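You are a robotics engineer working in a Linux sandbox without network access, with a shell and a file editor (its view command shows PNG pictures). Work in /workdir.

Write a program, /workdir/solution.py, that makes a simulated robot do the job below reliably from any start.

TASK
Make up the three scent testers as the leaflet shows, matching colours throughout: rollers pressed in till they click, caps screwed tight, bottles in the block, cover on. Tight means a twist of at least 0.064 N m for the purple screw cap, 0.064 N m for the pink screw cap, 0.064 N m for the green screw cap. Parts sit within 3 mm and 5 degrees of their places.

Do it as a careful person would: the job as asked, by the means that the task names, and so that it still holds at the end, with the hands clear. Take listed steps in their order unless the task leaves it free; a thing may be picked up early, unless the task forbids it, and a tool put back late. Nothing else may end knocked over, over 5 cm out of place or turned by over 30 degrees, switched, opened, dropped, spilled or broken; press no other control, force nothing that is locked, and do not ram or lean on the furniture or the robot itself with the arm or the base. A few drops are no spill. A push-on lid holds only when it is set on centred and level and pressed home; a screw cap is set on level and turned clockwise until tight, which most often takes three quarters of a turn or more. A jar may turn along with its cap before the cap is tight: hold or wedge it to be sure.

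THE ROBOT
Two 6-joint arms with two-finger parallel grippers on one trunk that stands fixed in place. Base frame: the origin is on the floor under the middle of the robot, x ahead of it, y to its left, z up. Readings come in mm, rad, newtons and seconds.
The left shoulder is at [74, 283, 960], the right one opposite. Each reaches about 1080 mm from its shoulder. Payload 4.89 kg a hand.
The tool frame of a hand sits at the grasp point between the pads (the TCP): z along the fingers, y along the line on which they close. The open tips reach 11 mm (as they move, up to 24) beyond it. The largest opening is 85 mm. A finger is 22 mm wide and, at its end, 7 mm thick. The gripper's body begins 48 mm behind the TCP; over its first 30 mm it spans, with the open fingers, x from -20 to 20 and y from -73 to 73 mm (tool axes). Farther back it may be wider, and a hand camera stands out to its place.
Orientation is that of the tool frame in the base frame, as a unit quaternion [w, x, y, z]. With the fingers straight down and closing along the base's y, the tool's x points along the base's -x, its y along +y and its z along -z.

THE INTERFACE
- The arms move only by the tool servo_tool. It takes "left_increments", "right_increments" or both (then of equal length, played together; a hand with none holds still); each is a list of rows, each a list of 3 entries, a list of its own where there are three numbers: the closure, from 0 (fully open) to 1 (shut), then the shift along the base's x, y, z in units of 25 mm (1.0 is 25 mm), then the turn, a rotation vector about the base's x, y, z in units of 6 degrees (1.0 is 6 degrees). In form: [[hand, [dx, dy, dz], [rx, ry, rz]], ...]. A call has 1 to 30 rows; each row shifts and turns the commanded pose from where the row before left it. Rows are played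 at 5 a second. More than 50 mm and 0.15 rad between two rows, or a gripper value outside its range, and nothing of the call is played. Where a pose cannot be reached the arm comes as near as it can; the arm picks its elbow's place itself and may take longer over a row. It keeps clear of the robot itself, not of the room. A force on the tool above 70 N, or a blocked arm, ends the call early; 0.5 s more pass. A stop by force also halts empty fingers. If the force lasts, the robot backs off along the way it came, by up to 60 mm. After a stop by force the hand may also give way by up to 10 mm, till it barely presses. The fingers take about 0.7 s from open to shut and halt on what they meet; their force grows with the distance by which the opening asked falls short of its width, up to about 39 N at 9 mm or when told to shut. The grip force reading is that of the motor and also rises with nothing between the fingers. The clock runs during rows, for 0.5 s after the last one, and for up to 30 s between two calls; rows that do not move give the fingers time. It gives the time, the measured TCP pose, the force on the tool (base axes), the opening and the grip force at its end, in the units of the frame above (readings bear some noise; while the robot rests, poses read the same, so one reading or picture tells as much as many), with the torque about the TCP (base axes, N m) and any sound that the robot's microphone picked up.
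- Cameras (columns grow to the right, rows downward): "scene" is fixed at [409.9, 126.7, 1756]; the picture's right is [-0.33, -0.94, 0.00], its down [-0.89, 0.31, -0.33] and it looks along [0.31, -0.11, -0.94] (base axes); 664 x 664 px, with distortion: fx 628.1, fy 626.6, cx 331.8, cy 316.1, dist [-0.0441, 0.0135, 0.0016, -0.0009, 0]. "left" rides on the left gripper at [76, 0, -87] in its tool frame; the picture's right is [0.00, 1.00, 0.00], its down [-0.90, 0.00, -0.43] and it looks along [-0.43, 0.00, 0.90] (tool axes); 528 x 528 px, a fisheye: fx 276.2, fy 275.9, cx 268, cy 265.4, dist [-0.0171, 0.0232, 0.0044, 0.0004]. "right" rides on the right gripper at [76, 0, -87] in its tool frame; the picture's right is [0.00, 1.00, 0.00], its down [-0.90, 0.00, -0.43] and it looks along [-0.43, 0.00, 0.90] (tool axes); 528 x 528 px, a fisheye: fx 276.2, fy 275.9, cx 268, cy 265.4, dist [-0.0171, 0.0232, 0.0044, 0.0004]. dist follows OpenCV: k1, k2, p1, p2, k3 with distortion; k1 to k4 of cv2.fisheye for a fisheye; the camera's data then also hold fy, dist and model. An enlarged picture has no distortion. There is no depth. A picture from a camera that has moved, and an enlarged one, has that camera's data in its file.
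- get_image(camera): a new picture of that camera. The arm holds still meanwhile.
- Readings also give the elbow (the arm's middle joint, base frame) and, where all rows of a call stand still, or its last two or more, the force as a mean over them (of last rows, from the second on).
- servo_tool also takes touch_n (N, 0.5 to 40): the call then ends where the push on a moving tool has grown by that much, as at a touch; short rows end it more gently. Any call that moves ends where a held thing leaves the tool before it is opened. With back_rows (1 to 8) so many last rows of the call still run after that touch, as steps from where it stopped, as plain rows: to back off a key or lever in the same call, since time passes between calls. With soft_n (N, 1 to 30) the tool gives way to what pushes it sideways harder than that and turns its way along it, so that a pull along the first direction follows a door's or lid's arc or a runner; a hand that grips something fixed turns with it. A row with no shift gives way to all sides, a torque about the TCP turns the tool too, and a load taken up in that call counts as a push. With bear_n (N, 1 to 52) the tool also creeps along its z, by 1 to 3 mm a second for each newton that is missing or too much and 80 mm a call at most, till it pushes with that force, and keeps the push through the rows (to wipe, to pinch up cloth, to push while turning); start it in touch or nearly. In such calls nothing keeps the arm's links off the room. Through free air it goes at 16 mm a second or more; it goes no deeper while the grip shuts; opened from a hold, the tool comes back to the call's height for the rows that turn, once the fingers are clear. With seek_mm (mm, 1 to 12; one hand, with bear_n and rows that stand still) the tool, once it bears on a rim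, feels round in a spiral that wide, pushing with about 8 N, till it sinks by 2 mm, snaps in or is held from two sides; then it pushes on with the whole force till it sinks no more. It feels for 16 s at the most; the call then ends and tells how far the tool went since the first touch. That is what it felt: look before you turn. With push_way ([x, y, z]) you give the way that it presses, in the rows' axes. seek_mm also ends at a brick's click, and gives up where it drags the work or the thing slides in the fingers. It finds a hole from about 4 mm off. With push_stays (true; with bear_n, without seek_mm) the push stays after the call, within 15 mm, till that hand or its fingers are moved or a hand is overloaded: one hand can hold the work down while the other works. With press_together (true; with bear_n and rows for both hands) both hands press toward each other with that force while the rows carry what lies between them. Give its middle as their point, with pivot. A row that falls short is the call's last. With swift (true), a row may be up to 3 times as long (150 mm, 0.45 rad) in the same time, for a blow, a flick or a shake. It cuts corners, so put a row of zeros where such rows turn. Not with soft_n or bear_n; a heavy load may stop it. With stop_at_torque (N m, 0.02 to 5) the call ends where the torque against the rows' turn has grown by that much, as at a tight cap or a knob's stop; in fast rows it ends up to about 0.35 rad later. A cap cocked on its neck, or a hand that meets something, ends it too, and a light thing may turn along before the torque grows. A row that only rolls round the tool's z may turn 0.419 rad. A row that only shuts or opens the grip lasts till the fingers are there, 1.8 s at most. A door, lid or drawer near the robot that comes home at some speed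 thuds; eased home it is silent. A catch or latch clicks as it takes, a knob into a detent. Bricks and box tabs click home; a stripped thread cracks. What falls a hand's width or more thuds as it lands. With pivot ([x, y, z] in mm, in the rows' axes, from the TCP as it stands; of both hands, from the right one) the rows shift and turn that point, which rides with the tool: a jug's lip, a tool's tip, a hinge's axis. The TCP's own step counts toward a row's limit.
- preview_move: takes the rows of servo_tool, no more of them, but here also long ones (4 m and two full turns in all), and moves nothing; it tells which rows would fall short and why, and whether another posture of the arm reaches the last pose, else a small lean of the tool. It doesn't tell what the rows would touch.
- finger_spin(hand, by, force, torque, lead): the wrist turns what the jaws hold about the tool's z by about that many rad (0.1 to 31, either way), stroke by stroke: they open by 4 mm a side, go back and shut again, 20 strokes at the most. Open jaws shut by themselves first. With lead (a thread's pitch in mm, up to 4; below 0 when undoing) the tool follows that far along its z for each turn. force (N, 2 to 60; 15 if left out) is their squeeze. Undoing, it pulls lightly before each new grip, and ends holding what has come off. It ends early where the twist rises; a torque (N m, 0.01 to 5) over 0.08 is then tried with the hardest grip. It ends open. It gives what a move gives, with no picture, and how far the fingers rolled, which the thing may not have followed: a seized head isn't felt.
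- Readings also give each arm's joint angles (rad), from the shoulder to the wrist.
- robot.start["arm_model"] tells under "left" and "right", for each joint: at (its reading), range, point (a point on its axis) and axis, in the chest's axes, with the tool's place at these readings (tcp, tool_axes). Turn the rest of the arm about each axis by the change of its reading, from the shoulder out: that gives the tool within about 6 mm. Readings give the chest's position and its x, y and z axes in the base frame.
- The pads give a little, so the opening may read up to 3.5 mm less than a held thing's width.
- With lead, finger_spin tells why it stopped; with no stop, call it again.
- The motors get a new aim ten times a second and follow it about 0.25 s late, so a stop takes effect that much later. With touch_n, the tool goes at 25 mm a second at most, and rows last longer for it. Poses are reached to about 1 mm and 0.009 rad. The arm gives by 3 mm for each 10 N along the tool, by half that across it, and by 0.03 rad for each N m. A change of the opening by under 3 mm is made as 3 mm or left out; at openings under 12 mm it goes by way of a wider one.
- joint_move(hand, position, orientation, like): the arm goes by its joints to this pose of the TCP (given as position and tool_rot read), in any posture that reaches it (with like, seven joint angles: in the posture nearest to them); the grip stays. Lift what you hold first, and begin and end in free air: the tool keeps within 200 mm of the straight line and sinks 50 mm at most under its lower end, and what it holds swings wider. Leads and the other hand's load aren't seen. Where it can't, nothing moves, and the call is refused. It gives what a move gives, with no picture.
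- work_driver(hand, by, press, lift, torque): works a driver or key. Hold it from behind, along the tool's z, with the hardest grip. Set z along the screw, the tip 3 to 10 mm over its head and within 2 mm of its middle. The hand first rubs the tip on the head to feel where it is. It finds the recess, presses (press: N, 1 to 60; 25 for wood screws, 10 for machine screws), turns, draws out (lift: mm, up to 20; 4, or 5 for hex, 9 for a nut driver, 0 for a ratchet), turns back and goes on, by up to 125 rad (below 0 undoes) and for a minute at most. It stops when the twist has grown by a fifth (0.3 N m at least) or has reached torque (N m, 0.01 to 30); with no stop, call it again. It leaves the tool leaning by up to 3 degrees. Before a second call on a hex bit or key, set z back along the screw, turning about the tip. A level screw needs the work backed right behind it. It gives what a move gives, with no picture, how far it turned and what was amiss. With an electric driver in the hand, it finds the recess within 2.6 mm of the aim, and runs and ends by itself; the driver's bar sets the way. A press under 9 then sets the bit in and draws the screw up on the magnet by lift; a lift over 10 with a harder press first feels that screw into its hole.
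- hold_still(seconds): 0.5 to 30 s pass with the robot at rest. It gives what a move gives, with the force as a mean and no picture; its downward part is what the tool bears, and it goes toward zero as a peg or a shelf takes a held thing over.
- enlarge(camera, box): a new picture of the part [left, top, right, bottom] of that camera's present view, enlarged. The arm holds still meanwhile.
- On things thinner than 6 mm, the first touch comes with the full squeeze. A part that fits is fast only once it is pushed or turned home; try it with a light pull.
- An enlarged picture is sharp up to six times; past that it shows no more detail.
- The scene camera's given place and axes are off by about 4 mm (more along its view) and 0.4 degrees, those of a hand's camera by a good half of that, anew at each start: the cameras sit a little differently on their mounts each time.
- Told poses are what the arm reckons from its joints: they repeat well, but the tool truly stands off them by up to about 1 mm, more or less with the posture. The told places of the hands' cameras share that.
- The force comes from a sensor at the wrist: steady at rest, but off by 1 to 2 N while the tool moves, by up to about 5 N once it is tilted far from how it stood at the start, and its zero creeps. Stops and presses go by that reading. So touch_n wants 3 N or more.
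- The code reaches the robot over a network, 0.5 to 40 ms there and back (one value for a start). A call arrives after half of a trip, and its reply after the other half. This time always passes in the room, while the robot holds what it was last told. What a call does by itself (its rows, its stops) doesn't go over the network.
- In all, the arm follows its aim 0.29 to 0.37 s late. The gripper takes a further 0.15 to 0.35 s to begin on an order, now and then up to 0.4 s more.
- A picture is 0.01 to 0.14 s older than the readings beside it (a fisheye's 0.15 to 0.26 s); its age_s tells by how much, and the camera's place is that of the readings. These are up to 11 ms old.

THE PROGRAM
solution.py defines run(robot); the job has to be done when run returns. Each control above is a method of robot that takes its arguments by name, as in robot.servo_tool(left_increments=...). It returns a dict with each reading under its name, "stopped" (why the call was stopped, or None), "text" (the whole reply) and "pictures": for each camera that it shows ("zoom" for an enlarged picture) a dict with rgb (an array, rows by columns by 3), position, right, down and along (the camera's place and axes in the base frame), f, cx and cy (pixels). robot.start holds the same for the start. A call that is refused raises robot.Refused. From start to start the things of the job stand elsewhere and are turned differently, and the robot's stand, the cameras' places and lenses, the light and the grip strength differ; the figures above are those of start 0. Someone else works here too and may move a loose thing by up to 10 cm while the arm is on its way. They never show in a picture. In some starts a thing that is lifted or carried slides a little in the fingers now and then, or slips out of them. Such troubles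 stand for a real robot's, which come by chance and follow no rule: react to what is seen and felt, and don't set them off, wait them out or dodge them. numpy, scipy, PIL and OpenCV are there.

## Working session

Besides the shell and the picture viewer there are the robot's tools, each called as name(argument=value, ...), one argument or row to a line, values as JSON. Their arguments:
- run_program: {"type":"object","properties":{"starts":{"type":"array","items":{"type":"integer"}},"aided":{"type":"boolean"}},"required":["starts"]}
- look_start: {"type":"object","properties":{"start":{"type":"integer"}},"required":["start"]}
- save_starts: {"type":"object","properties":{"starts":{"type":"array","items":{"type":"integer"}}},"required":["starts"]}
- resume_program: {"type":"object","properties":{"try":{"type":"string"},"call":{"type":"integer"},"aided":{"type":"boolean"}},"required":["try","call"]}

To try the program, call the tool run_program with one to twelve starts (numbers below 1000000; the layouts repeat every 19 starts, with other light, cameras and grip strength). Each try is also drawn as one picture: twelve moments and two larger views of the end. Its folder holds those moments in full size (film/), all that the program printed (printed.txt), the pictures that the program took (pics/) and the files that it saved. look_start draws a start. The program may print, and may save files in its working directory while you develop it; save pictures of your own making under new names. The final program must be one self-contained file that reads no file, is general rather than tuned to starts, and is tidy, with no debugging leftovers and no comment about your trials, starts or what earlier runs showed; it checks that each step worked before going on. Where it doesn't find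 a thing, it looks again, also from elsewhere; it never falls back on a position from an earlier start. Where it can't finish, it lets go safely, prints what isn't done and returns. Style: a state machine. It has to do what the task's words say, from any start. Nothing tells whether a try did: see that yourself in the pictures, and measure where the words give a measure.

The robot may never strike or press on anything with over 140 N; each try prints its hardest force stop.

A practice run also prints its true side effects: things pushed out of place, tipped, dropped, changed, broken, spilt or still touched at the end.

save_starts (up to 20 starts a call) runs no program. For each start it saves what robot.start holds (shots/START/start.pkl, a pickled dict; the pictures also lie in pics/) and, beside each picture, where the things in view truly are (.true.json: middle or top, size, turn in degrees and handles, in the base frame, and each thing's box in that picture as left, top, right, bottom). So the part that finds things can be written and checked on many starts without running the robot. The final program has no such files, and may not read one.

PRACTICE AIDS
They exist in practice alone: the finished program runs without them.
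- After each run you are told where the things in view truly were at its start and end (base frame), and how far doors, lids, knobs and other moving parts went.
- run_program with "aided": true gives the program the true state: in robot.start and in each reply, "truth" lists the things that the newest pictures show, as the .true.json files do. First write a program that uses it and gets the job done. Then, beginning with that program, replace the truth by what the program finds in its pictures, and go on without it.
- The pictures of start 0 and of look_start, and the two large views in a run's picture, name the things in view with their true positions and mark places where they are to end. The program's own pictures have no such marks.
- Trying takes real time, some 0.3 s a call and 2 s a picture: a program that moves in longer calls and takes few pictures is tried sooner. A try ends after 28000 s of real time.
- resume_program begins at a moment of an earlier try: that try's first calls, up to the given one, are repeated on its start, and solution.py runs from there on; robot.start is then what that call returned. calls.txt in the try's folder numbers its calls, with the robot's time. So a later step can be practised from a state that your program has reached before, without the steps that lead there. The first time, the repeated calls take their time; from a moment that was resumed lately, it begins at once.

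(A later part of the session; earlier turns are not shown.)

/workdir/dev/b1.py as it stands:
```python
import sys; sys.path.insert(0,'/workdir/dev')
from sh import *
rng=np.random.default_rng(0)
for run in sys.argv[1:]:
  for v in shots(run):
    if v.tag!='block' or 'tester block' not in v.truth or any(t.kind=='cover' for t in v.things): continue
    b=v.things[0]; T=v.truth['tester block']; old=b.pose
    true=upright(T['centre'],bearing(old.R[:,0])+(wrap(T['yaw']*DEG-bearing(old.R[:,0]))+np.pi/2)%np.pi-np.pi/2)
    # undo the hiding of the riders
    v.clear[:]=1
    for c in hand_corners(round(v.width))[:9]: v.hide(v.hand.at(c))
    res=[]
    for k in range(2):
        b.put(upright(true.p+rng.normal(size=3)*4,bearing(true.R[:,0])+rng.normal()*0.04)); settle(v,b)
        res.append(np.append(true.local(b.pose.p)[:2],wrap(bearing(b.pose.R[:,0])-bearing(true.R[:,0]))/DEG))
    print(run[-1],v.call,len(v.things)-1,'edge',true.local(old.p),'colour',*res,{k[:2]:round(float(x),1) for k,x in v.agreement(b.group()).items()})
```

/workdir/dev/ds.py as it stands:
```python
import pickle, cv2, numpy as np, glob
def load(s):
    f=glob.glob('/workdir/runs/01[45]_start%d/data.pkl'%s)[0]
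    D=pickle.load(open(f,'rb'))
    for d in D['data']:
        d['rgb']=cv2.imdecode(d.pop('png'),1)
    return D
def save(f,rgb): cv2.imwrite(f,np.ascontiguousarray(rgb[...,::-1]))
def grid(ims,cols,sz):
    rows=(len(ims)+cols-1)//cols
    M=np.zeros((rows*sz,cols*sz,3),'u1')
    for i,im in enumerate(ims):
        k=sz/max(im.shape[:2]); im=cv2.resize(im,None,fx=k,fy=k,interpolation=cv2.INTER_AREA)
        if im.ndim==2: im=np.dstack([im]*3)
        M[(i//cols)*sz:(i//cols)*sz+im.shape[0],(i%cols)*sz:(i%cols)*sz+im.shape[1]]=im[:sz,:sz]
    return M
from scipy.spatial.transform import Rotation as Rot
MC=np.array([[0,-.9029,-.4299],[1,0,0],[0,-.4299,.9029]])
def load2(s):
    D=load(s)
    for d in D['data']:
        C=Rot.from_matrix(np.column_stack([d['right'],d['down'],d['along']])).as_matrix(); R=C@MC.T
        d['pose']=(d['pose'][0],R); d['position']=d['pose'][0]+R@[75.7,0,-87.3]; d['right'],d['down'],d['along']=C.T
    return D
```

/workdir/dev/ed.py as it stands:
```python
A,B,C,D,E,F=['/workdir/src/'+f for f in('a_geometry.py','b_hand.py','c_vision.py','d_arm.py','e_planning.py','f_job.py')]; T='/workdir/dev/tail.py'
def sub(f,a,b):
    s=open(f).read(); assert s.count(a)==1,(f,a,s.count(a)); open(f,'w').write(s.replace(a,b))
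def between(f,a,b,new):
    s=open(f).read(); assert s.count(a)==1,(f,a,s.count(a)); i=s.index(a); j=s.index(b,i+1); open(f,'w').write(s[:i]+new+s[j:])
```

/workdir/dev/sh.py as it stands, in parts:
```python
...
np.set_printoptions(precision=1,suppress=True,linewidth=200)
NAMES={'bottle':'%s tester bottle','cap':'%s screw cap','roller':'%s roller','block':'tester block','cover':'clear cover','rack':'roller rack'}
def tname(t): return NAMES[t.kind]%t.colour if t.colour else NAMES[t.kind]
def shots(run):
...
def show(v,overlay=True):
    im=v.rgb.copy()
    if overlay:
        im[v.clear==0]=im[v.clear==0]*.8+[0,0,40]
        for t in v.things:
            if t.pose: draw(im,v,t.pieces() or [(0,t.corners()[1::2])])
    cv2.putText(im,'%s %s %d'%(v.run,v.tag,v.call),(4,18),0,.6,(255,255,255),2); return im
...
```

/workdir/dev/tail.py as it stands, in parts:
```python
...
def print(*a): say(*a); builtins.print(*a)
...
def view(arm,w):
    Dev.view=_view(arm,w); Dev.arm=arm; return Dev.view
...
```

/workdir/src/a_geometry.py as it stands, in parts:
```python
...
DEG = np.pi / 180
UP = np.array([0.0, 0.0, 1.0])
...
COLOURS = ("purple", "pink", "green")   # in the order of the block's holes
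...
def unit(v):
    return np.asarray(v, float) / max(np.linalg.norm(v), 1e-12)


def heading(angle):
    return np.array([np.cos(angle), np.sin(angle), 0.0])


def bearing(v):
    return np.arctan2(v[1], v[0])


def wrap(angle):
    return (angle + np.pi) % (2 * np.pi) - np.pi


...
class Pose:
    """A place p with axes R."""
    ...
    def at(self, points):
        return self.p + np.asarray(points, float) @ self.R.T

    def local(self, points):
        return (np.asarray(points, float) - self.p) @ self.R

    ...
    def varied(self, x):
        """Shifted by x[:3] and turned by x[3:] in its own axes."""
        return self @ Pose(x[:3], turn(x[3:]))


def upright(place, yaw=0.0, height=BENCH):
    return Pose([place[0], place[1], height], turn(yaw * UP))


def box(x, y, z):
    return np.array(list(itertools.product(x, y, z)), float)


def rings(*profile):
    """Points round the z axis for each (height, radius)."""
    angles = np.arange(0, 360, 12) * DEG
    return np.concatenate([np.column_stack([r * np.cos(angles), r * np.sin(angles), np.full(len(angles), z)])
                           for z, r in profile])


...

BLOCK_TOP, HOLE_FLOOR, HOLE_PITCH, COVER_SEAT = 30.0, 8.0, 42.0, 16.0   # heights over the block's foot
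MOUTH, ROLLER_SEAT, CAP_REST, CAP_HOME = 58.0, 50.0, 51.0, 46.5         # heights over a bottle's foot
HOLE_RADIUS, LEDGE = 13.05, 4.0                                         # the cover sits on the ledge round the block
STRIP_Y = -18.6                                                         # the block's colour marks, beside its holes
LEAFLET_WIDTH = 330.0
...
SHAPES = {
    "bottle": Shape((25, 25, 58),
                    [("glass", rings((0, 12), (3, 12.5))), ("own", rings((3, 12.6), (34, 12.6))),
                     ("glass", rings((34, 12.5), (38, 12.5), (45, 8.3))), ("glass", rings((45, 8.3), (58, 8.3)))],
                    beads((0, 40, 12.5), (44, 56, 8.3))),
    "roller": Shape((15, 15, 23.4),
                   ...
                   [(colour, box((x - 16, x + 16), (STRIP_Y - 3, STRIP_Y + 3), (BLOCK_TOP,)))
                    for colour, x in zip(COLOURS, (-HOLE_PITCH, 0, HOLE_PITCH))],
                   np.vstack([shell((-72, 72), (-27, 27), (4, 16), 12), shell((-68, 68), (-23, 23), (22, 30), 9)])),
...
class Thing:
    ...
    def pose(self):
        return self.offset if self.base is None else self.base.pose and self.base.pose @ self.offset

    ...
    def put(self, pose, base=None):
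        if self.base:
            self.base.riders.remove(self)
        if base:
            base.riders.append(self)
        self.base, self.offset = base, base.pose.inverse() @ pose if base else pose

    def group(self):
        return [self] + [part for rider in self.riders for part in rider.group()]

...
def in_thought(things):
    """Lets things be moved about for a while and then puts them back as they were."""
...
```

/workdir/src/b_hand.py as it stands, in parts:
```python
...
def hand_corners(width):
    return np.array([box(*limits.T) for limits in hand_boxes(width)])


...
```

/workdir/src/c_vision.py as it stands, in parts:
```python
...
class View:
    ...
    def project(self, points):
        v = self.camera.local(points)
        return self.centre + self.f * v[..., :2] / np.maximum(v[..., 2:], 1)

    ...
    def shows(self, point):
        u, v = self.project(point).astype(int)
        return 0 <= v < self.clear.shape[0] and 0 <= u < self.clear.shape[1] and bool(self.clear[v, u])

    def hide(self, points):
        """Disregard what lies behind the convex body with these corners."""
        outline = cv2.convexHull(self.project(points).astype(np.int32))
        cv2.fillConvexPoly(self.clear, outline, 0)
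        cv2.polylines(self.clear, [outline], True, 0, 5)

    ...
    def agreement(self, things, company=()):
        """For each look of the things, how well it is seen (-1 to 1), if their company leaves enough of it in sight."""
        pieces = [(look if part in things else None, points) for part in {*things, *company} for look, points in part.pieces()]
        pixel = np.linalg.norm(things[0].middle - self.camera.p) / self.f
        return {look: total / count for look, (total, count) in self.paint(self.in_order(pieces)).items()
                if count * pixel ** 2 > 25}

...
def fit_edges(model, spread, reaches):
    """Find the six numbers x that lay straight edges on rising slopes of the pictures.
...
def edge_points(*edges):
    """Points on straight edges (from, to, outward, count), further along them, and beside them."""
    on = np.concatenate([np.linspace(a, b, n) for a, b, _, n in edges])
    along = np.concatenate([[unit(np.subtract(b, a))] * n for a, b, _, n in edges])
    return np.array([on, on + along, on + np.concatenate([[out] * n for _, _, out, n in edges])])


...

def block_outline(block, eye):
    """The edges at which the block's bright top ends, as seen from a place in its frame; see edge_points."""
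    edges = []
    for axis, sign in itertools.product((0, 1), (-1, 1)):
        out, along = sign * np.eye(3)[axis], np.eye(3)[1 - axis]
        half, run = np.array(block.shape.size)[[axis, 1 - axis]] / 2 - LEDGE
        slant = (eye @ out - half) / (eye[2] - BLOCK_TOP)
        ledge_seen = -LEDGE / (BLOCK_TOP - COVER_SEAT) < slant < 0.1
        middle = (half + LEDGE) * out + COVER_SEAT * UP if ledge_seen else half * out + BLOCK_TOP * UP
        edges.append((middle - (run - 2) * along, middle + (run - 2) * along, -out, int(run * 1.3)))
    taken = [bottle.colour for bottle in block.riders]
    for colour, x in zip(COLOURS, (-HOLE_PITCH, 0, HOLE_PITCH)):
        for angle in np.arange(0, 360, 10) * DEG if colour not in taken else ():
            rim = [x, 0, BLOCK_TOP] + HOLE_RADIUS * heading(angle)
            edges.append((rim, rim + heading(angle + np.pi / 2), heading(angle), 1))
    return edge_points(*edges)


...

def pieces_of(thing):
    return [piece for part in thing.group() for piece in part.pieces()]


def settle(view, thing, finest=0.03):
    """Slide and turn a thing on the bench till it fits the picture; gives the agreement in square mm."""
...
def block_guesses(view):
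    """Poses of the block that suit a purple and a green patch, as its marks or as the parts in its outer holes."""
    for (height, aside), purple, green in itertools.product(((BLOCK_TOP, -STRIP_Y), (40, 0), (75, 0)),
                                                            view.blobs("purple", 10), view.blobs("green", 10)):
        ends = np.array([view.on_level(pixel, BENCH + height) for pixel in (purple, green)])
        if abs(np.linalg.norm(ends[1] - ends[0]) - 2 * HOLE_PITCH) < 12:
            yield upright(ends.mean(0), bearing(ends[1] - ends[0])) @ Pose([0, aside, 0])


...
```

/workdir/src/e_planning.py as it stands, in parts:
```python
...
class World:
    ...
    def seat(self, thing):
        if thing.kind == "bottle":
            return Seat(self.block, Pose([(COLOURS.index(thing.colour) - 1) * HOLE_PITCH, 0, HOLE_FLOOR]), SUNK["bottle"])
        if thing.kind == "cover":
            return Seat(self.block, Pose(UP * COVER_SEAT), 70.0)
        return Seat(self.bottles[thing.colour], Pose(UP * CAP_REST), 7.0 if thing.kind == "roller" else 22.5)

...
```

View /tmp/a.png

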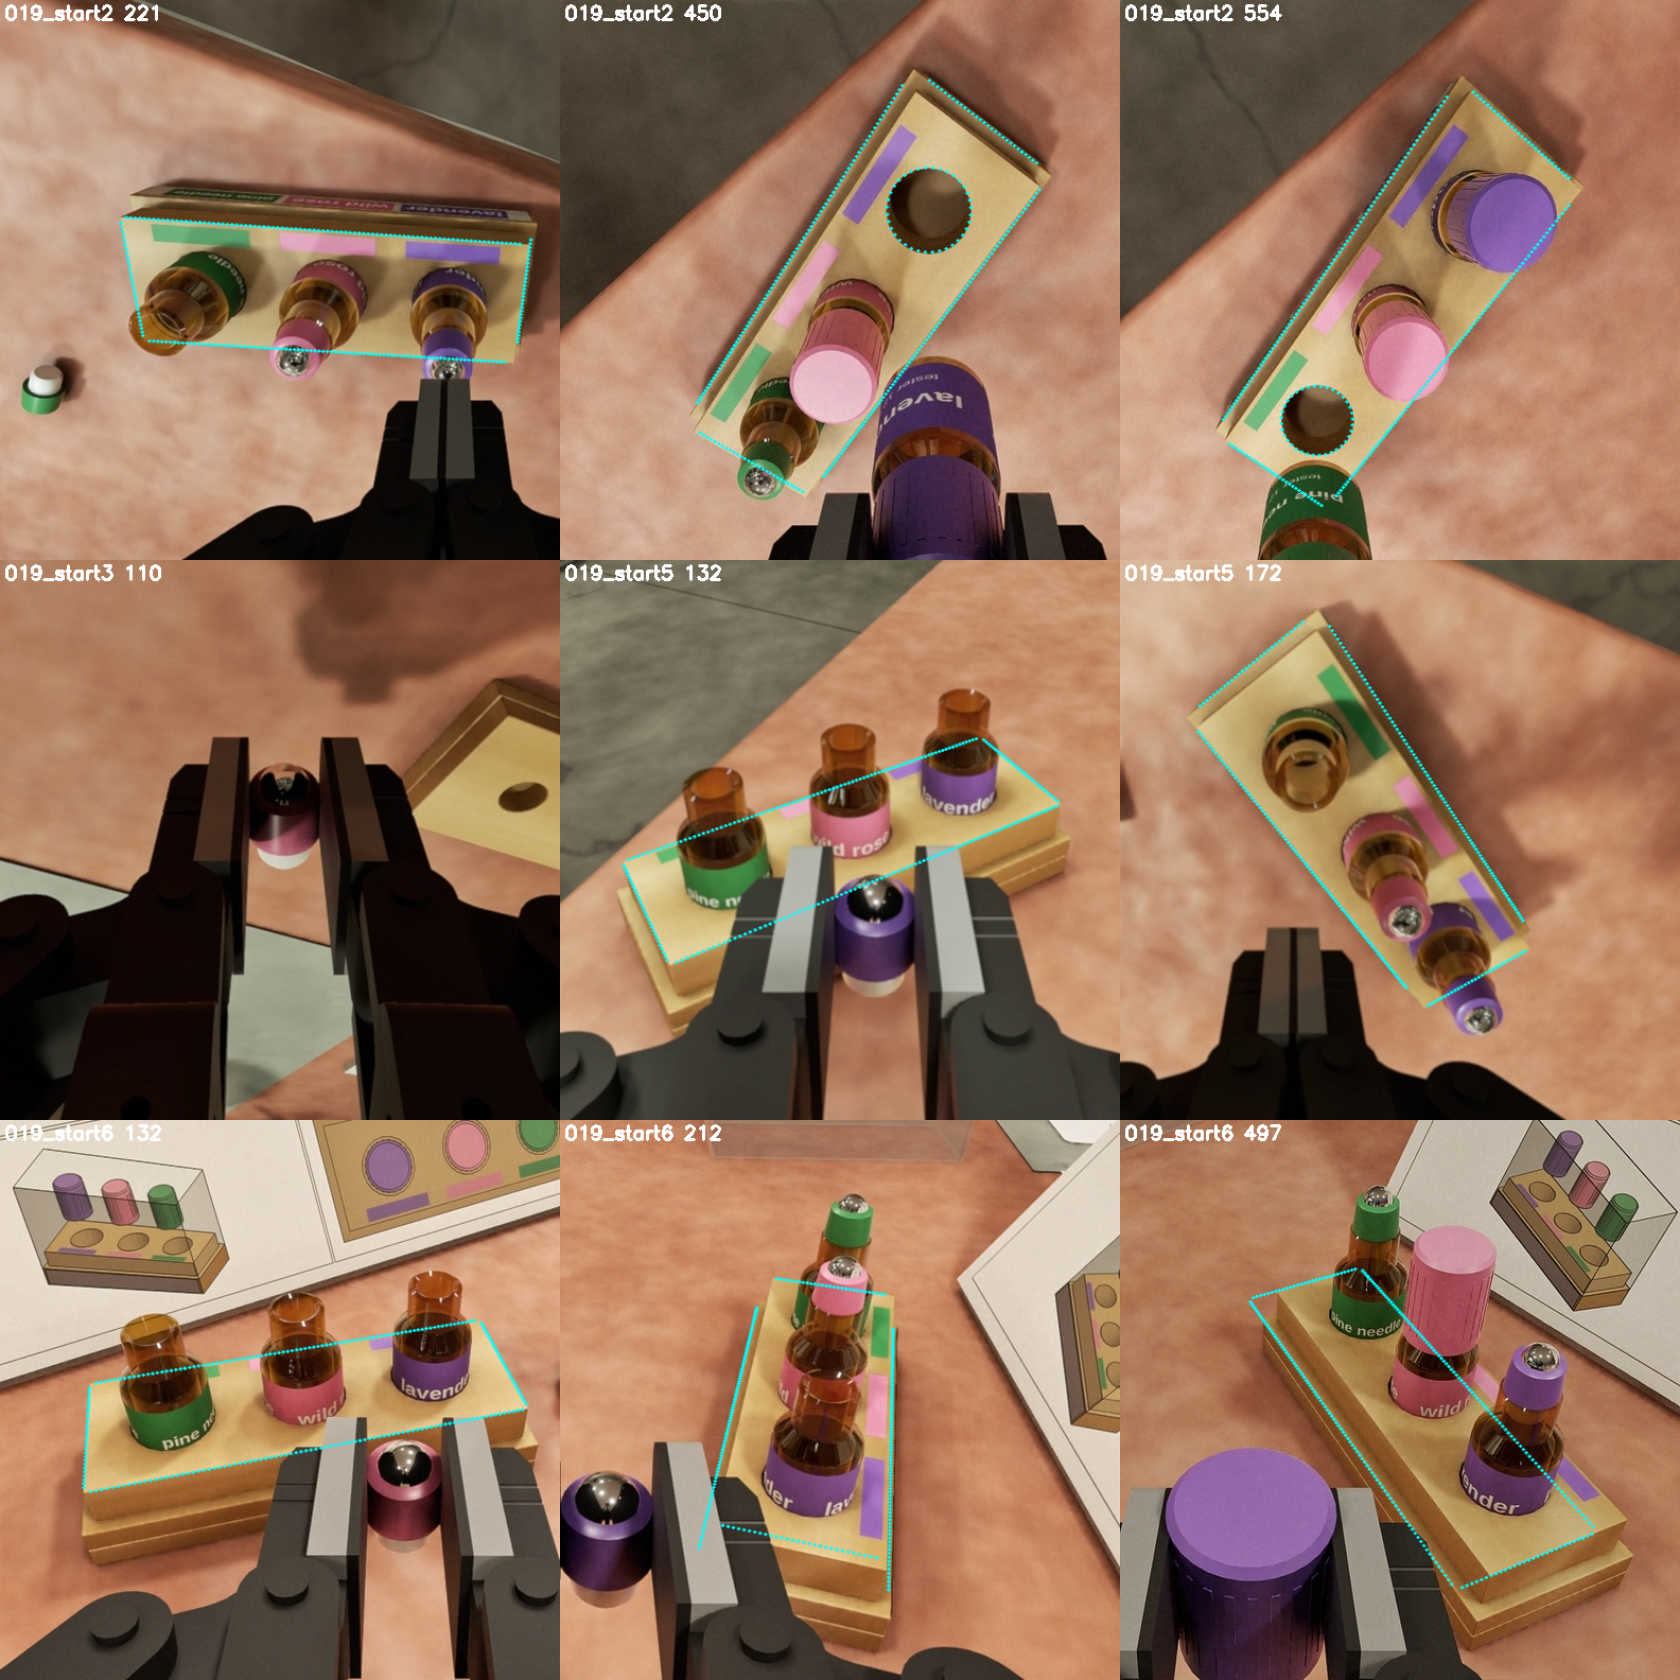

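```bash
cd /workdir && cat > /tmp/q.py <<'E'
import sys; sys.path.insert(0,'/workdir/dev')
from sh import *
out=[]
# unwrap the near side of bottles: rows = height
def strip(v,pose,zs):
    d=unit((v.camera.p-pose.p)*[1,1,0]); a0=bearing(d)
    P=np.array([[pose.p+12.55*heading(a0+a)+z*UP for a in np.linspace(-1.3,1.3,130)] for z in zs])
    im=cv2.remap(v.rgb,np.float32(v.project(P)),None,cv2.INTER_LINEAR)
    for i,z in enumerate(zs):
        if abs(z%10)<.01: im[i,:25]=(0,255,255)
        elif abs(z%2)<.01: im[i,:8]=(0,255,255)
    return im
zs=np.arange(46,-2,-.125)
for run,calls in {'019_start6':(132,336),'019_start5':(132,),'019_start2':(135,)}.items():
  for v in shots(run):
    if v.call in calls and v.tag=='block':
        for t in v.things:
            if t.kind=='bottle': out.append(strip(v,t.pose,zs))
row1=np.hstack(out); out=[]
for run in ('019_start2','019_start3','019_start5','019_start6','019_start4'):
  for v in shots(run):
    if v.tag=='loose' and v.things[0].kind=='bottle': out.append(strip(v,upright(v.truth[tname(v.things[0])]['centre']),zs))
row2=np.hstack(out[:12]); save('/tmp/a.png',np.vstack([row1,row2]))
E
python3 /tmp/q.py
```

```text
(no output)
```

View /tmp/a.png

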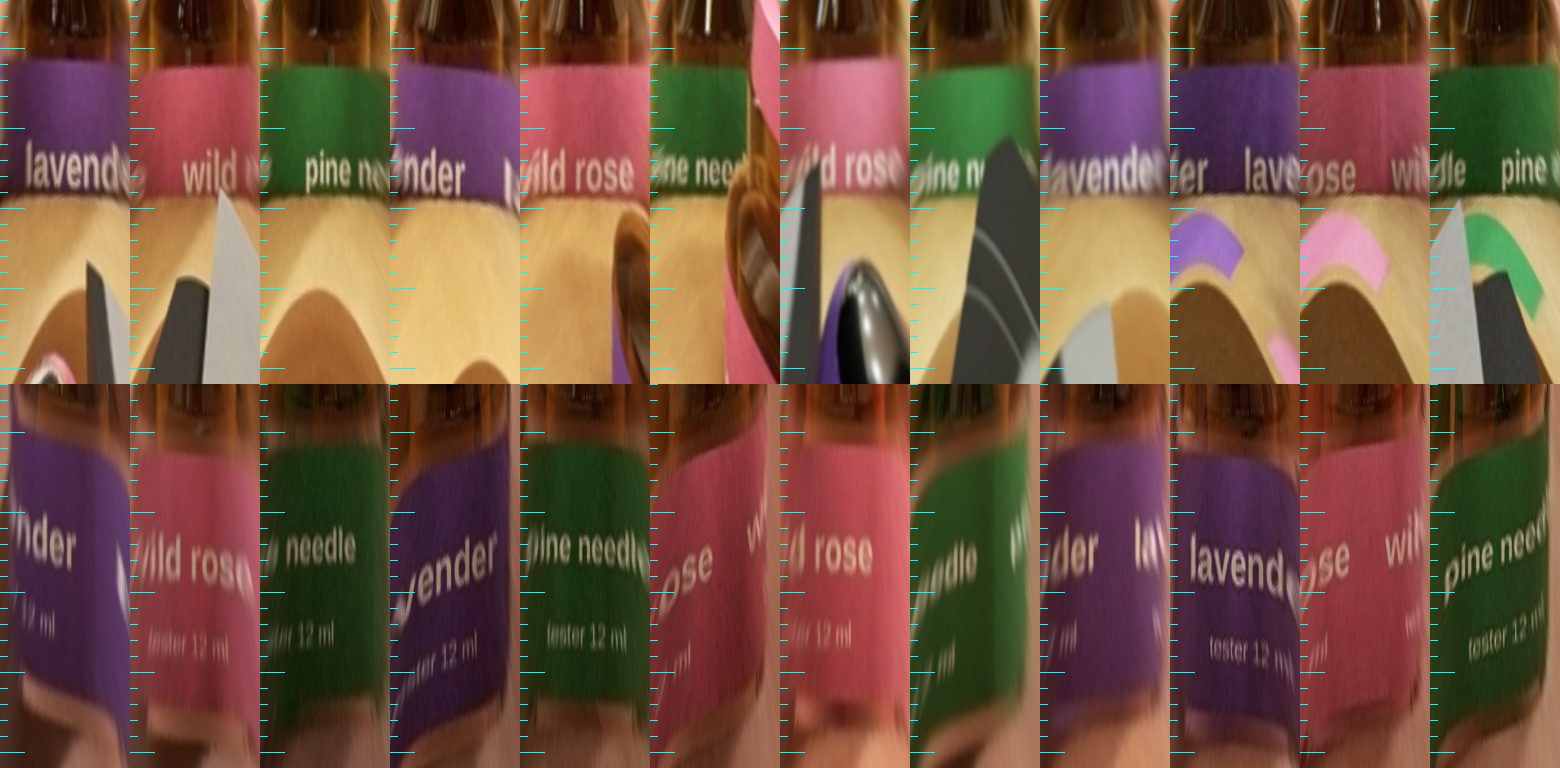

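```bash
cd /workdir && python3 - <<'E'
exec(open('/workdir/dev/ed.py').read())
sub(A,'''[("glass", rings((0, 12), (3, 12.5))), ("own", rings((3, 12.6), (34, 12.6))),
                     ("glass", rings((34, 12.5), (38, 12.5), (45, 8.3))), ("glass", rings((45, 8.3), (58, 8.3)))]''',
'''[(None, rings((0, 12), (6, 12.5))), ("own", rings((6, 12.6), (38, 12.6))),
                     ("glass", rings((38, 12.5), (41, 12.5), (46, 8.3))), ("glass", rings((46, 8.3), (58, 8.3)))]''')
E
OMP_NUM_THREADS=1 python3 dev/b1.py 019_start{2,5,6} | cut -c1-75 | awk 'NR%2==0'; python3 dev/sh.py 019_start6 "(132,336,347,506)" 2 640
```

```text
2 76 1 edge [ 0.1  0.5 -0. ] colour [0.1 0.6 0.2] [0.1 0.5 0.2] {'gl': 0.4,
2 135 3 edge [0.1 0.3 0.1] colour [-0.2  0.6 -0.7] [-0.   0.7 -0.5] {'gl': 
2 190 4 edge [0.7 0.1 0.3] colour [ 0.6  0.4 -0.2] [ 0.7  0.4 -0.1] {'pi': 
2 221 5 edge [ 1.6  1.2 -1.6] colour [ 0.4  0.7 -0.4] [ 0.3  0.7 -0.5] {'pu
2 278 6 edge [0.3 0.3 0.3] colour [-0.1  0.6 -0.2] [-0.1  0.7 -0.2] {'gr': 
2 315 7 edge [-0.  -0.  -0.8] colour [-0.6 -0.4 -0.3] [-0.6 -0.4 -0.2] {'gr
2 364 4 edge [ 0.4  0.2 -0.6] colour [ 0.5  0.3 -0.3] [ 0.4  0.4 -0.6] {'pu
2 399 8 edge [ 0.2 -0.3 -0.6] colour [ 0.4 -0.7  0. ] [ 0.4 -0.7  0. ] {'pi
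2 450 5 edge [ 0.4 -0.6 -2.5] colour [ 0.8 -0.3 -0.5] [ 0.7 -0.4 -0.3] {'pi
2 501 9 edge [ 0.8  0.9 -0.5] colour [0.8 0.7 0.7] [0.6 0.9 0.5] {'gr': 0.7
2 554 6 edge [ 1.5 -0.2 -2.8] colour [ 0.8 -0.6  0.6] [ 0.8 -0.6  0.5] {'pu
5 51 0 edge [-0.3 -0.2 -0.5] colour [ 0.  -0.1 -0. ] [-0.  0.  0.] {'pi': 0
5 91 2 edge [-0.4 -0.  -0.6] colour [-0.3 -0.2  0.7] [-0.4 -0.   0.4] {'gl'
5 143 4 edge [-0.4  0.4 -1. ] colour [-0.7  0.3 -0.5] [-0.9  0.2 -0.6] {'pu
5 172 5 edge [-0.3 -1.8 -1.6] colour [-0.2 -1.8  0.4] [-0.1 -1.9  0.4] {'gl
5 201 6 edge [-0.5 -2.  -1.8] colour [-0.5 -1.7  0.6] [-0.2 -1.7  0.7] {'gr
5 266 6 edge [-11.6  -0.7  -0.2] colour [ 0.8 -0.1  0.4] [ 0.8 -0.1  0.5] {
5 328 7 edge [-0.3  0.7 -0.2] colour [-0.3  0.7  0.4] [-0.2  0.6  0.5] {'pi
5 379 4 edge [ 0.1 -1.5 -1.3] colour [ 0.6 -1.2  0.9] [ 0.9  3.6 -5.6] {'gr
5 412 8 edge [-0.9  5.7 -1. ] colour [-0.5 -0.8  0.4] [-0.6 -0.8  0.2] {'pi
5 445 8 edge [ 0.2 -1.5 -1.2] colour [-0.3 -1.6  0.5] [-0.2 -1.7  0.7] {'gr
6 42 0 edge [ 0.2  0.5 -0.1] colour [0.4 0.2 0.3] [ 0.   0.5 -0.2] {'pi': 0
6 90 1 edge [-0.2  0.1 -0.2] colour [-0.4 -0.2  0.2] [-0.6 -0.3  0.4] {'gl'
6 132 3 edge [ 0.1 -0.   0.1] colour [-0.  -0.4  0.4] [-0.1 -0.3  0.2] {'gl
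6 180 4 edge [-2.3 -0.3 -2.4] colour [-0.2 -0.3 -0.2] [-0.2 -0.2 -0.3] {'gl
6 212 5 edge [ 6.8  0.  -3.6] colour [ 1.3 -0.2 -0.3] [ 1.4 -0.3 -0.3] {'gl
6 299 5 edge [ 1.5  0.7 -0.5] colour [ 1.1  0.6 -0. ] [ 1.   0.6 -0.1] {'gl
6 336 6 edge [0.4 0.6 0.5] colour [0.9 0.  0. ] [ 1.1 -0.   0.1] {'pu': 0.6
6 367 7 edge [-0.4 -0.2 -0.1] colour [-0.7 -0.4 -0.3] [-0.7 -0.4 -0.2] {'gr
6 497 7 edge [ 0.1 12.   0.9] colour [ 0.9 -0.2 -0.3] [ 0.9 -0.2 -0.4] {'pu
```

View /tmp/a.png

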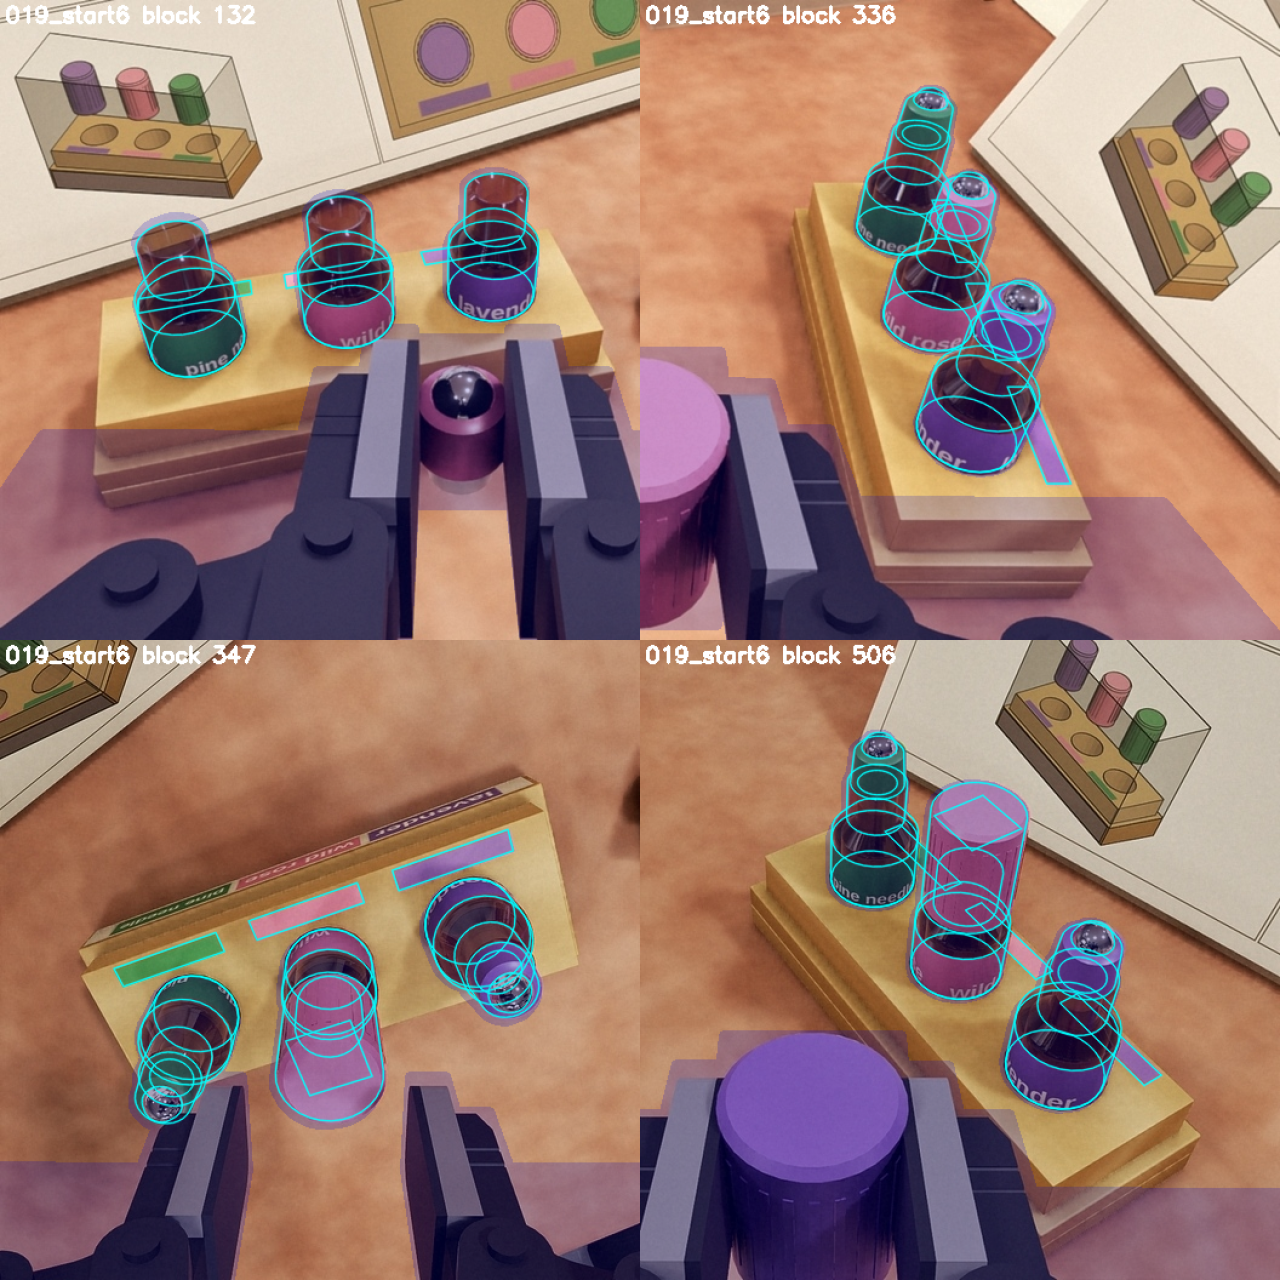

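```bash
cd /workdir && python3 - <<'E'
exec(open('/workdir/dev/ed.py').read())
between(C,'def block_outline(block, eye):','def pieces_of(thing):','''def block_outline(eye):
    """The edges at which the bright wood of the block's top ends, as seen from a place in its frame; see edge_points."""
    edges = []
    for axis, sign in itertools.product((0, 1), (-1, 1)):
        out, along = sign * np.eye(3)[axis], np.eye(3)[1 - axis]
        half, run = np.array(SHAPES["block"].size)[[axis, 1 - axis]] / 2 - LEDGE
        slant, middle = (eye @ out - half) / (eye[2] - BLOCK_TOP), half * out + BLOCK_TOP * UP
        if not -LEDGE / (BLOCK_TOP - COVER_SEAT) < slant < 0.1:   # else the ledge, just as bright, adjoins
            edges.append((middle - (run - 2) * along, middle + (run - 2) * along, -out, int(run)))
    for x in HOLES:
        edges.append(((x - 14, STRIP_Y + 3, BLOCK_TOP), (x + 14, STRIP_Y + 3, BLOCK_TOP), (0, 1, 0), 14))
        edges += [((x + 16 * s, STRIP_Y - 2, BLOCK_TOP), (x + 16 * s, STRIP_Y + 2, BLOCK_TOP), (s, 0, 0), 6) for s in (-1, 1)]
        for angle in np.arange(0, 360, 10) * DEG:
            rim = [x, 0, BLOCK_TOP] + HOLE_RADIUS * heading(angle)
            edges.append((rim, rim + heading(angle + np.pi / 2), heading(angle), 1))
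    return edge_points(*edges)


def trace_block(view, block):
    """Put the block exactly in place, by its colours and then by its edges; tells whether it was seen near its place."""
    with in_thought([block]):
        settle(view, block, 0.06)
        rough, shares = block.pose, list(view.agreement(block.group()).values())
        for _, points in pieces_of(block)[len(COLOURS):]:
            view.hide(points)
    outline = block_outline(rough.local(view.camera.p))
    outline = outline[:, [view.shows(point) for point in rough.at(outline[2])]]
    if outline.shape[1] < 40 or len(shares) < 2 or np.mean(shares) < 0.2:
        return False
    green, scale = np.float32(view.rgb[..., 1]), view.f / np.linalg.norm(rough.p - view.camera.p)
    change, share = fit_edges(lambda x: [(green, *view.project(rough.varied(x).at(outline)))],
                              np.array([1, 1, 0.25, 0.0005, 0.0005, 0.02]), [max(mm * scale, 3) for mm in (2.2, 1.1)])
    if share > 0.6:
        block.put(rough.varied(change))
    trace_block.share = share, outline.shape[1], change
    return share > 0.6


''')
sub(A,'''BLOCK_TOP, HOLE_FLOOR, HOLE_PITCH, COVER_SEAT = 30.0, 8.0, 42.0, 16.0   # heights over the block's foot''','''BLOCK_TOP, HOLE_FLOOR, COVER_SEAT = 30.0, 8.0, 16.0                     # heights over the block's foot''')
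sub(A,'''HOLE_RADIUS, LEDGE = 13.05, 4.0                                         # the cover sits on the ledge round the block
''','''HOLES, HOLE_RADIUS = (-42.0, 0.0, 42.0), 13.05                          # along the block
LEDGE = 4.0                                                             # round the block, for the cover to sit on
''')
sub(A,"zip(COLOURS, (-HOLE_PITCH, 0, HOLE_PITCH))]","zip(COLOURS, HOLES)]")
sub(C,"- 2 * HOLE_PITCH) < 12","- np.ptp(HOLES)) < 12")
sub(E,"Pose([(COLOURS.index(thing.colour) - 1) * HOLE_PITCH, 0, HOLE_FLOOR])","Pose([HOLES[COLOURS.index(thing.colour)], 0, HOLE_FLOOR])")
E
cat > dev/b1.py <<'E'
import sys; sys.path.insert(0,'/workdir/dev')
from sh import *
rng=np.random.default_rng(0); ALL=[]
for run in sys.argv[1:]:
  for v in shots(run):
    if v.tag!='block' or 'tester block' not in v.truth or any(t.kind=='cover' for t in v.things): continue
    b=v.things[0]; T=v.truth['tester block']; old=b.pose
    if not (0<v.project(b.middle)).all() or not (v.project(b.middle)<v.rgb.shape[0]).all(): continue
    true=upright(T['centre'],bearing(old.R[:,0])+(wrap(T['yaw']*DEG-bearing(old.R[:,0]))+np.pi/2)%np.pi-np.pi/2)
    res=[]
    for k in range(2):
        v.clear[:]=1
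        for c in hand_corners(round(v.width))[:9]: v.hide(v.hand.at(c))
        for n,t in v.truth.items():
            if np.linalg.norm(t['centre']-v.hand.p)<70 and v.width<26 and v.width>5 and ('bottle' in n or 'cap' in n): 
                z=29 if 'bottle' in n else 15; v.hide(t['centre']+box((-13,13),(-13,13),(-z,z)))
        b.put(upright(true.p+rng.normal(size=3)*3,bearing(true.R[:,0])+rng.normal()*0.04)); trace_block.share=0,0,np.zeros(6); ok=trace_block(v,b)
        res.append(np.append(true.local(b.pose.p),wrap(bearing(b.pose.R[:,0])-bearing(true.R[:,0]))/DEG))
    ALL.append([*res[1],*trace_block.share[2][:2]])
    if not ok or abs(res[0]-res[1]).max()>.3 or abs(res[1]).max()>1.3 or trace_block.share[0]<.85: print(run[-2:],v.call,len(v.things)-1,'old',true.local(old.p),'new',*res,'%.2f %d'%trace_block.share[:2],trace_block.share[2][:3])
print(len(ALL),np.mean(ALL,0).round(2).tolist(),np.std(ALL,0).round(2).tolist())
E
OMP_NUM_THREADS=1 python3 dev/b1.py 019_start{1,2,3,4,5,6} 018_start0
```

```text
t2 335 7 old [ 0.6  0.1 -1. ] new [ 0.  -0.1  0.  -0.5] [ 0.  -0.1  0.  -0.5] 0.74 180 [-0.3 -0.3  0. ]
t2 490 8 old [ 0.3  0.3 -0.5] new [1.3 0.1 0.7 0.3] [1.2 0.2 0.6 0.2] 0.80 86 [1.  0.3 0.6]
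t2 501 9 old [ 0.8  0.9 -0.5] new [0.9 0.8 0.2 0.2] [0.9 0.8 0.2 0.2] 0.74 125 [ 0.2 -0.   0.2]
t2 579 9 old [-0.3 -0.1 -1.8] new [-1.9 -0.8  0.   3.2] [ 1.7  0.6  0.  -3. ] 0.00 0 [0. 0. 0.]
t5 172 5 old [-0.3 -1.8 -1.6] new [ 0.1 -2.  -0.3  0.6] [ 0.1 -2.  -0.3  0.6] 0.81 124 [ 0.2 -0.1 -0.3]
t5 201 6 old [-0.5 -2.  -1.8] new [-0.2 -2.1 -0.4  0.6] [-0.2 -2.1 -0.4  0.6] 0.82 130 [ 0.2 -0.4 -0.4]
t5 349 7 old [-0.1 -0.6 -1.6] new [ 0.1 -0.7 -0.5  0.6] [ 0.1 -0.7 -0.5  0.6] 0.84 130 [ 0.1 -0.5 -0.5]
t5 379 4 old [ 0.1 -1.5 -1.3] new [ 0.3 -1.4 -0.5  0.6] [ 0.3 -1.4 -0.5  0.6] 0.95 145 [-0.3 -0.3 -0.5]
t5 432 8 old [  0.2 -10.8  -1. ] new [ 0.3 -1.3 -0.5  0. ] [ 0.3 -1.4 -0.6  0.1] 0.86 87 [ 0.6  0.1 -0.6]
t5 445 8 old [ 0.2 -1.5 -1.2] new [ 0.4 -1.3 -0.6  0.1] [ 0.4 -1.3 -0.7  0.1] 0.89 63 [ 0.5  0.  -0.7]
t5 473 5 old [-0.3 -1.7 -1.6] new [-0.2 -1.8 -0.9  0.2] [-1.1  5.7  0.   1. ] 0.00 0 [0. 0. 0.]
t6 180 4 old [-2.3 -0.3 -2.4] new [ 0.1 -0.3  0.3 -0.4] [ 0.1 -0.3  0.2 -0.4] 0.83 124 [ 0.3 -0.   0.2]
t6 212 5 old [ 6.8  0.  -3.6] new [ 1.6 -0.3 -0.1 -0.5] [ 1.2 -0.4  0.1 -0.5] 0.62 79 [-0.2 -0.1  0.1]
t6 256 5 old [ 6.   1.  -3.2] new [ 0.1  0.6  0.8 -0.4] [-0.4  0.6  1.1 -0.4] 0.72 85 [-1.3  0.3  1.1]
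t6 299 5 old [ 1.5  0.7 -0.5] new [-0.6  0.9  1.1 -0.2] [ 0.5  0.9  0.4 -0.2] 0.75 77 [-0.5  0.2  0.4]
t0 302 8 old [-0.2  0.  -0.5] new [-0.3 -0.  -0.1 -0.3] [-0.3 -0.  -0.1 -0.3] 0.84 228 [ 0.1 -0.2 -0.1]
t0 323 8 old [-0.2 -0.4 -0.1] new [-0.4 -0.7  0.6 -0.3] [-0.4 -0.7  0.6 -0.3] 0.81 110 [-0.2 -0.4  0.6]
t0 387 9 old [-0.7 -0.3  0.5] new [-0.7 -0.3  0.8 -0.4] [-0.7 -0.3  0.9 -0.5] 0.84 140 [ 1.1 -0.4  0.9]
t0 461 9 old [ 0.   0.3 -1. ] new [-0.6 -4.7  0.  -4.7] [ 3.  -0.2  0.   2.1] 0.00 0 [0. 0. 0.]
90 [-0.01, -0.11, 0.05, -0.1, -0.09, -0.01] [0.61, 0.84, 0.37, 0.54, 0.46, 0.36]
```

```bash
cd /workdir && cat > /tmp/q.py <<'E'
import sys; sys.path.insert(0,'/workdir/dev')
from sh import *
out=[]
for run,calls in {'019_start2':range(570,584),'018_start0':range(450,466),'019_start5':(473,)}.items():
  for v in shots(run):
    if v.call in calls: out.append(show(v))
save('/tmp/a.png',grid(out,3,520))
E
python3 /tmp/q.py; grep -A28 "FETCH cover" runs/019_start2/log.txt | cut -c1-160 | head -40
```

```text
 934 #567 FETCH cover left 0 25 
 938 #570   hover cover err [-0.3 -0.2 -0. ] 0 tilt 0 {} 
 946 #575   grasp 54.0 [-0.6 -0.2  0.3]
 947 #577   lifted err [ 0.3 -0.3  0.3] 0 tilt 0 tool [ 0.3 -0.3  0.3] w 54.0
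 952 #579   block [705.8 -79.8] -74.1 z -1.8 err [-0.2  0.2 -1.8] -0 0.99 214
 954 #581   held err [ 0.3 -0.4  2.4] -0 tilt 0 tool [ 0.4 -0.2  2.4] w 54.0
 961 #584    !! ['touch'] [706.5, -80.2, 858.0] [-0.4, -0.5, 0.6]
 964 #586    !! ['touch'] [706.5, -80.2, 857.9] [-0.1, 0.4, 1.4]
 967 #588    !! ['touch'] [704.9, -79.6, 857.5] [0.4, -0.9, 0.6]
 969 #590    !! ['touch'] [706.2, -79.3, 857.5] [-0.7, -0.1, 0.7]
 972 #592    !! ['touch'] [705.1, -80.9, 857.4] [-0.8, -0.4, 0.3]
 974 #594    !! ['touch'] [705.4, -79.0, 857.0] [-0.7, -0.6, -0.4]
 977 #596    !! ['touch'] [706.5, -81.1, 856.6] [-0.7, -0.2, 1.0]
 980 #598    !! ['touch'] [708.4, -79.6, 856.6] [-0.9, 0.1, 0.4]
 982 #600    !! ['touch'] [708.2, -78.5, 856.3] [0.0, -1.0, 0.4]
 985 #602    !! ['touch'] [705.8, -78.3, 856.3] [-0.7, 0.1, 0.9]
 988 #604    !! ['touch'] [705.0, -77.1, 856.4] [0.0, -0.1, -0.1]
 990 #606    !! ['touch'] [703.6, -79.2, 855.9] [-0.7, -0.2, 0.9]
 993 #608    !! ['touch'] [702.9, -80.8, 855.7] [-0.3, -0.2, 0.7]
 995 #610    !! ['touch'] [704.9, -82.0, 855.8] [-0.4, -0.2, 0.6]
 998 #612    !! ['touch'] [706.1, -82.8, 855.9] [-0.3, -0.1, 0.4]
1001 #614    !! ['touch'] [708.5, -81.8, 855.6] [-1.6, 0.3, 0.9]
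1001 #614   lowered [ 2.7 -1.8 12.8] F [-1.6  0.3  0.9]
1001 #614 Trouble: the cover did not come to stand at its place
1008 #617    ** truth moved tester block [706.0, -80.0, 765.0] -> [809.0, 130.0, 929.0] 0.0 1
1011 #619    ** truth moved tester block [809.0, 130.0, 929.0] -> [809.0, 389.0, 929.0] 0.0 0
1014 #621    ** truth moved tester block [809.0, 389.0, 929.0] -> [717.0, 79.0, 929.0] 0.0 1
1017 #623    ** truth moved tester block [717.0, 79.0, 929.0] -> [717.0, 299.0, 929.0] 0.0 0
1020 #625    ** truth moved tester block [717.0, 299.0, 929.0] -> [810.0, 30.0, 929.0] 0.0 0
```

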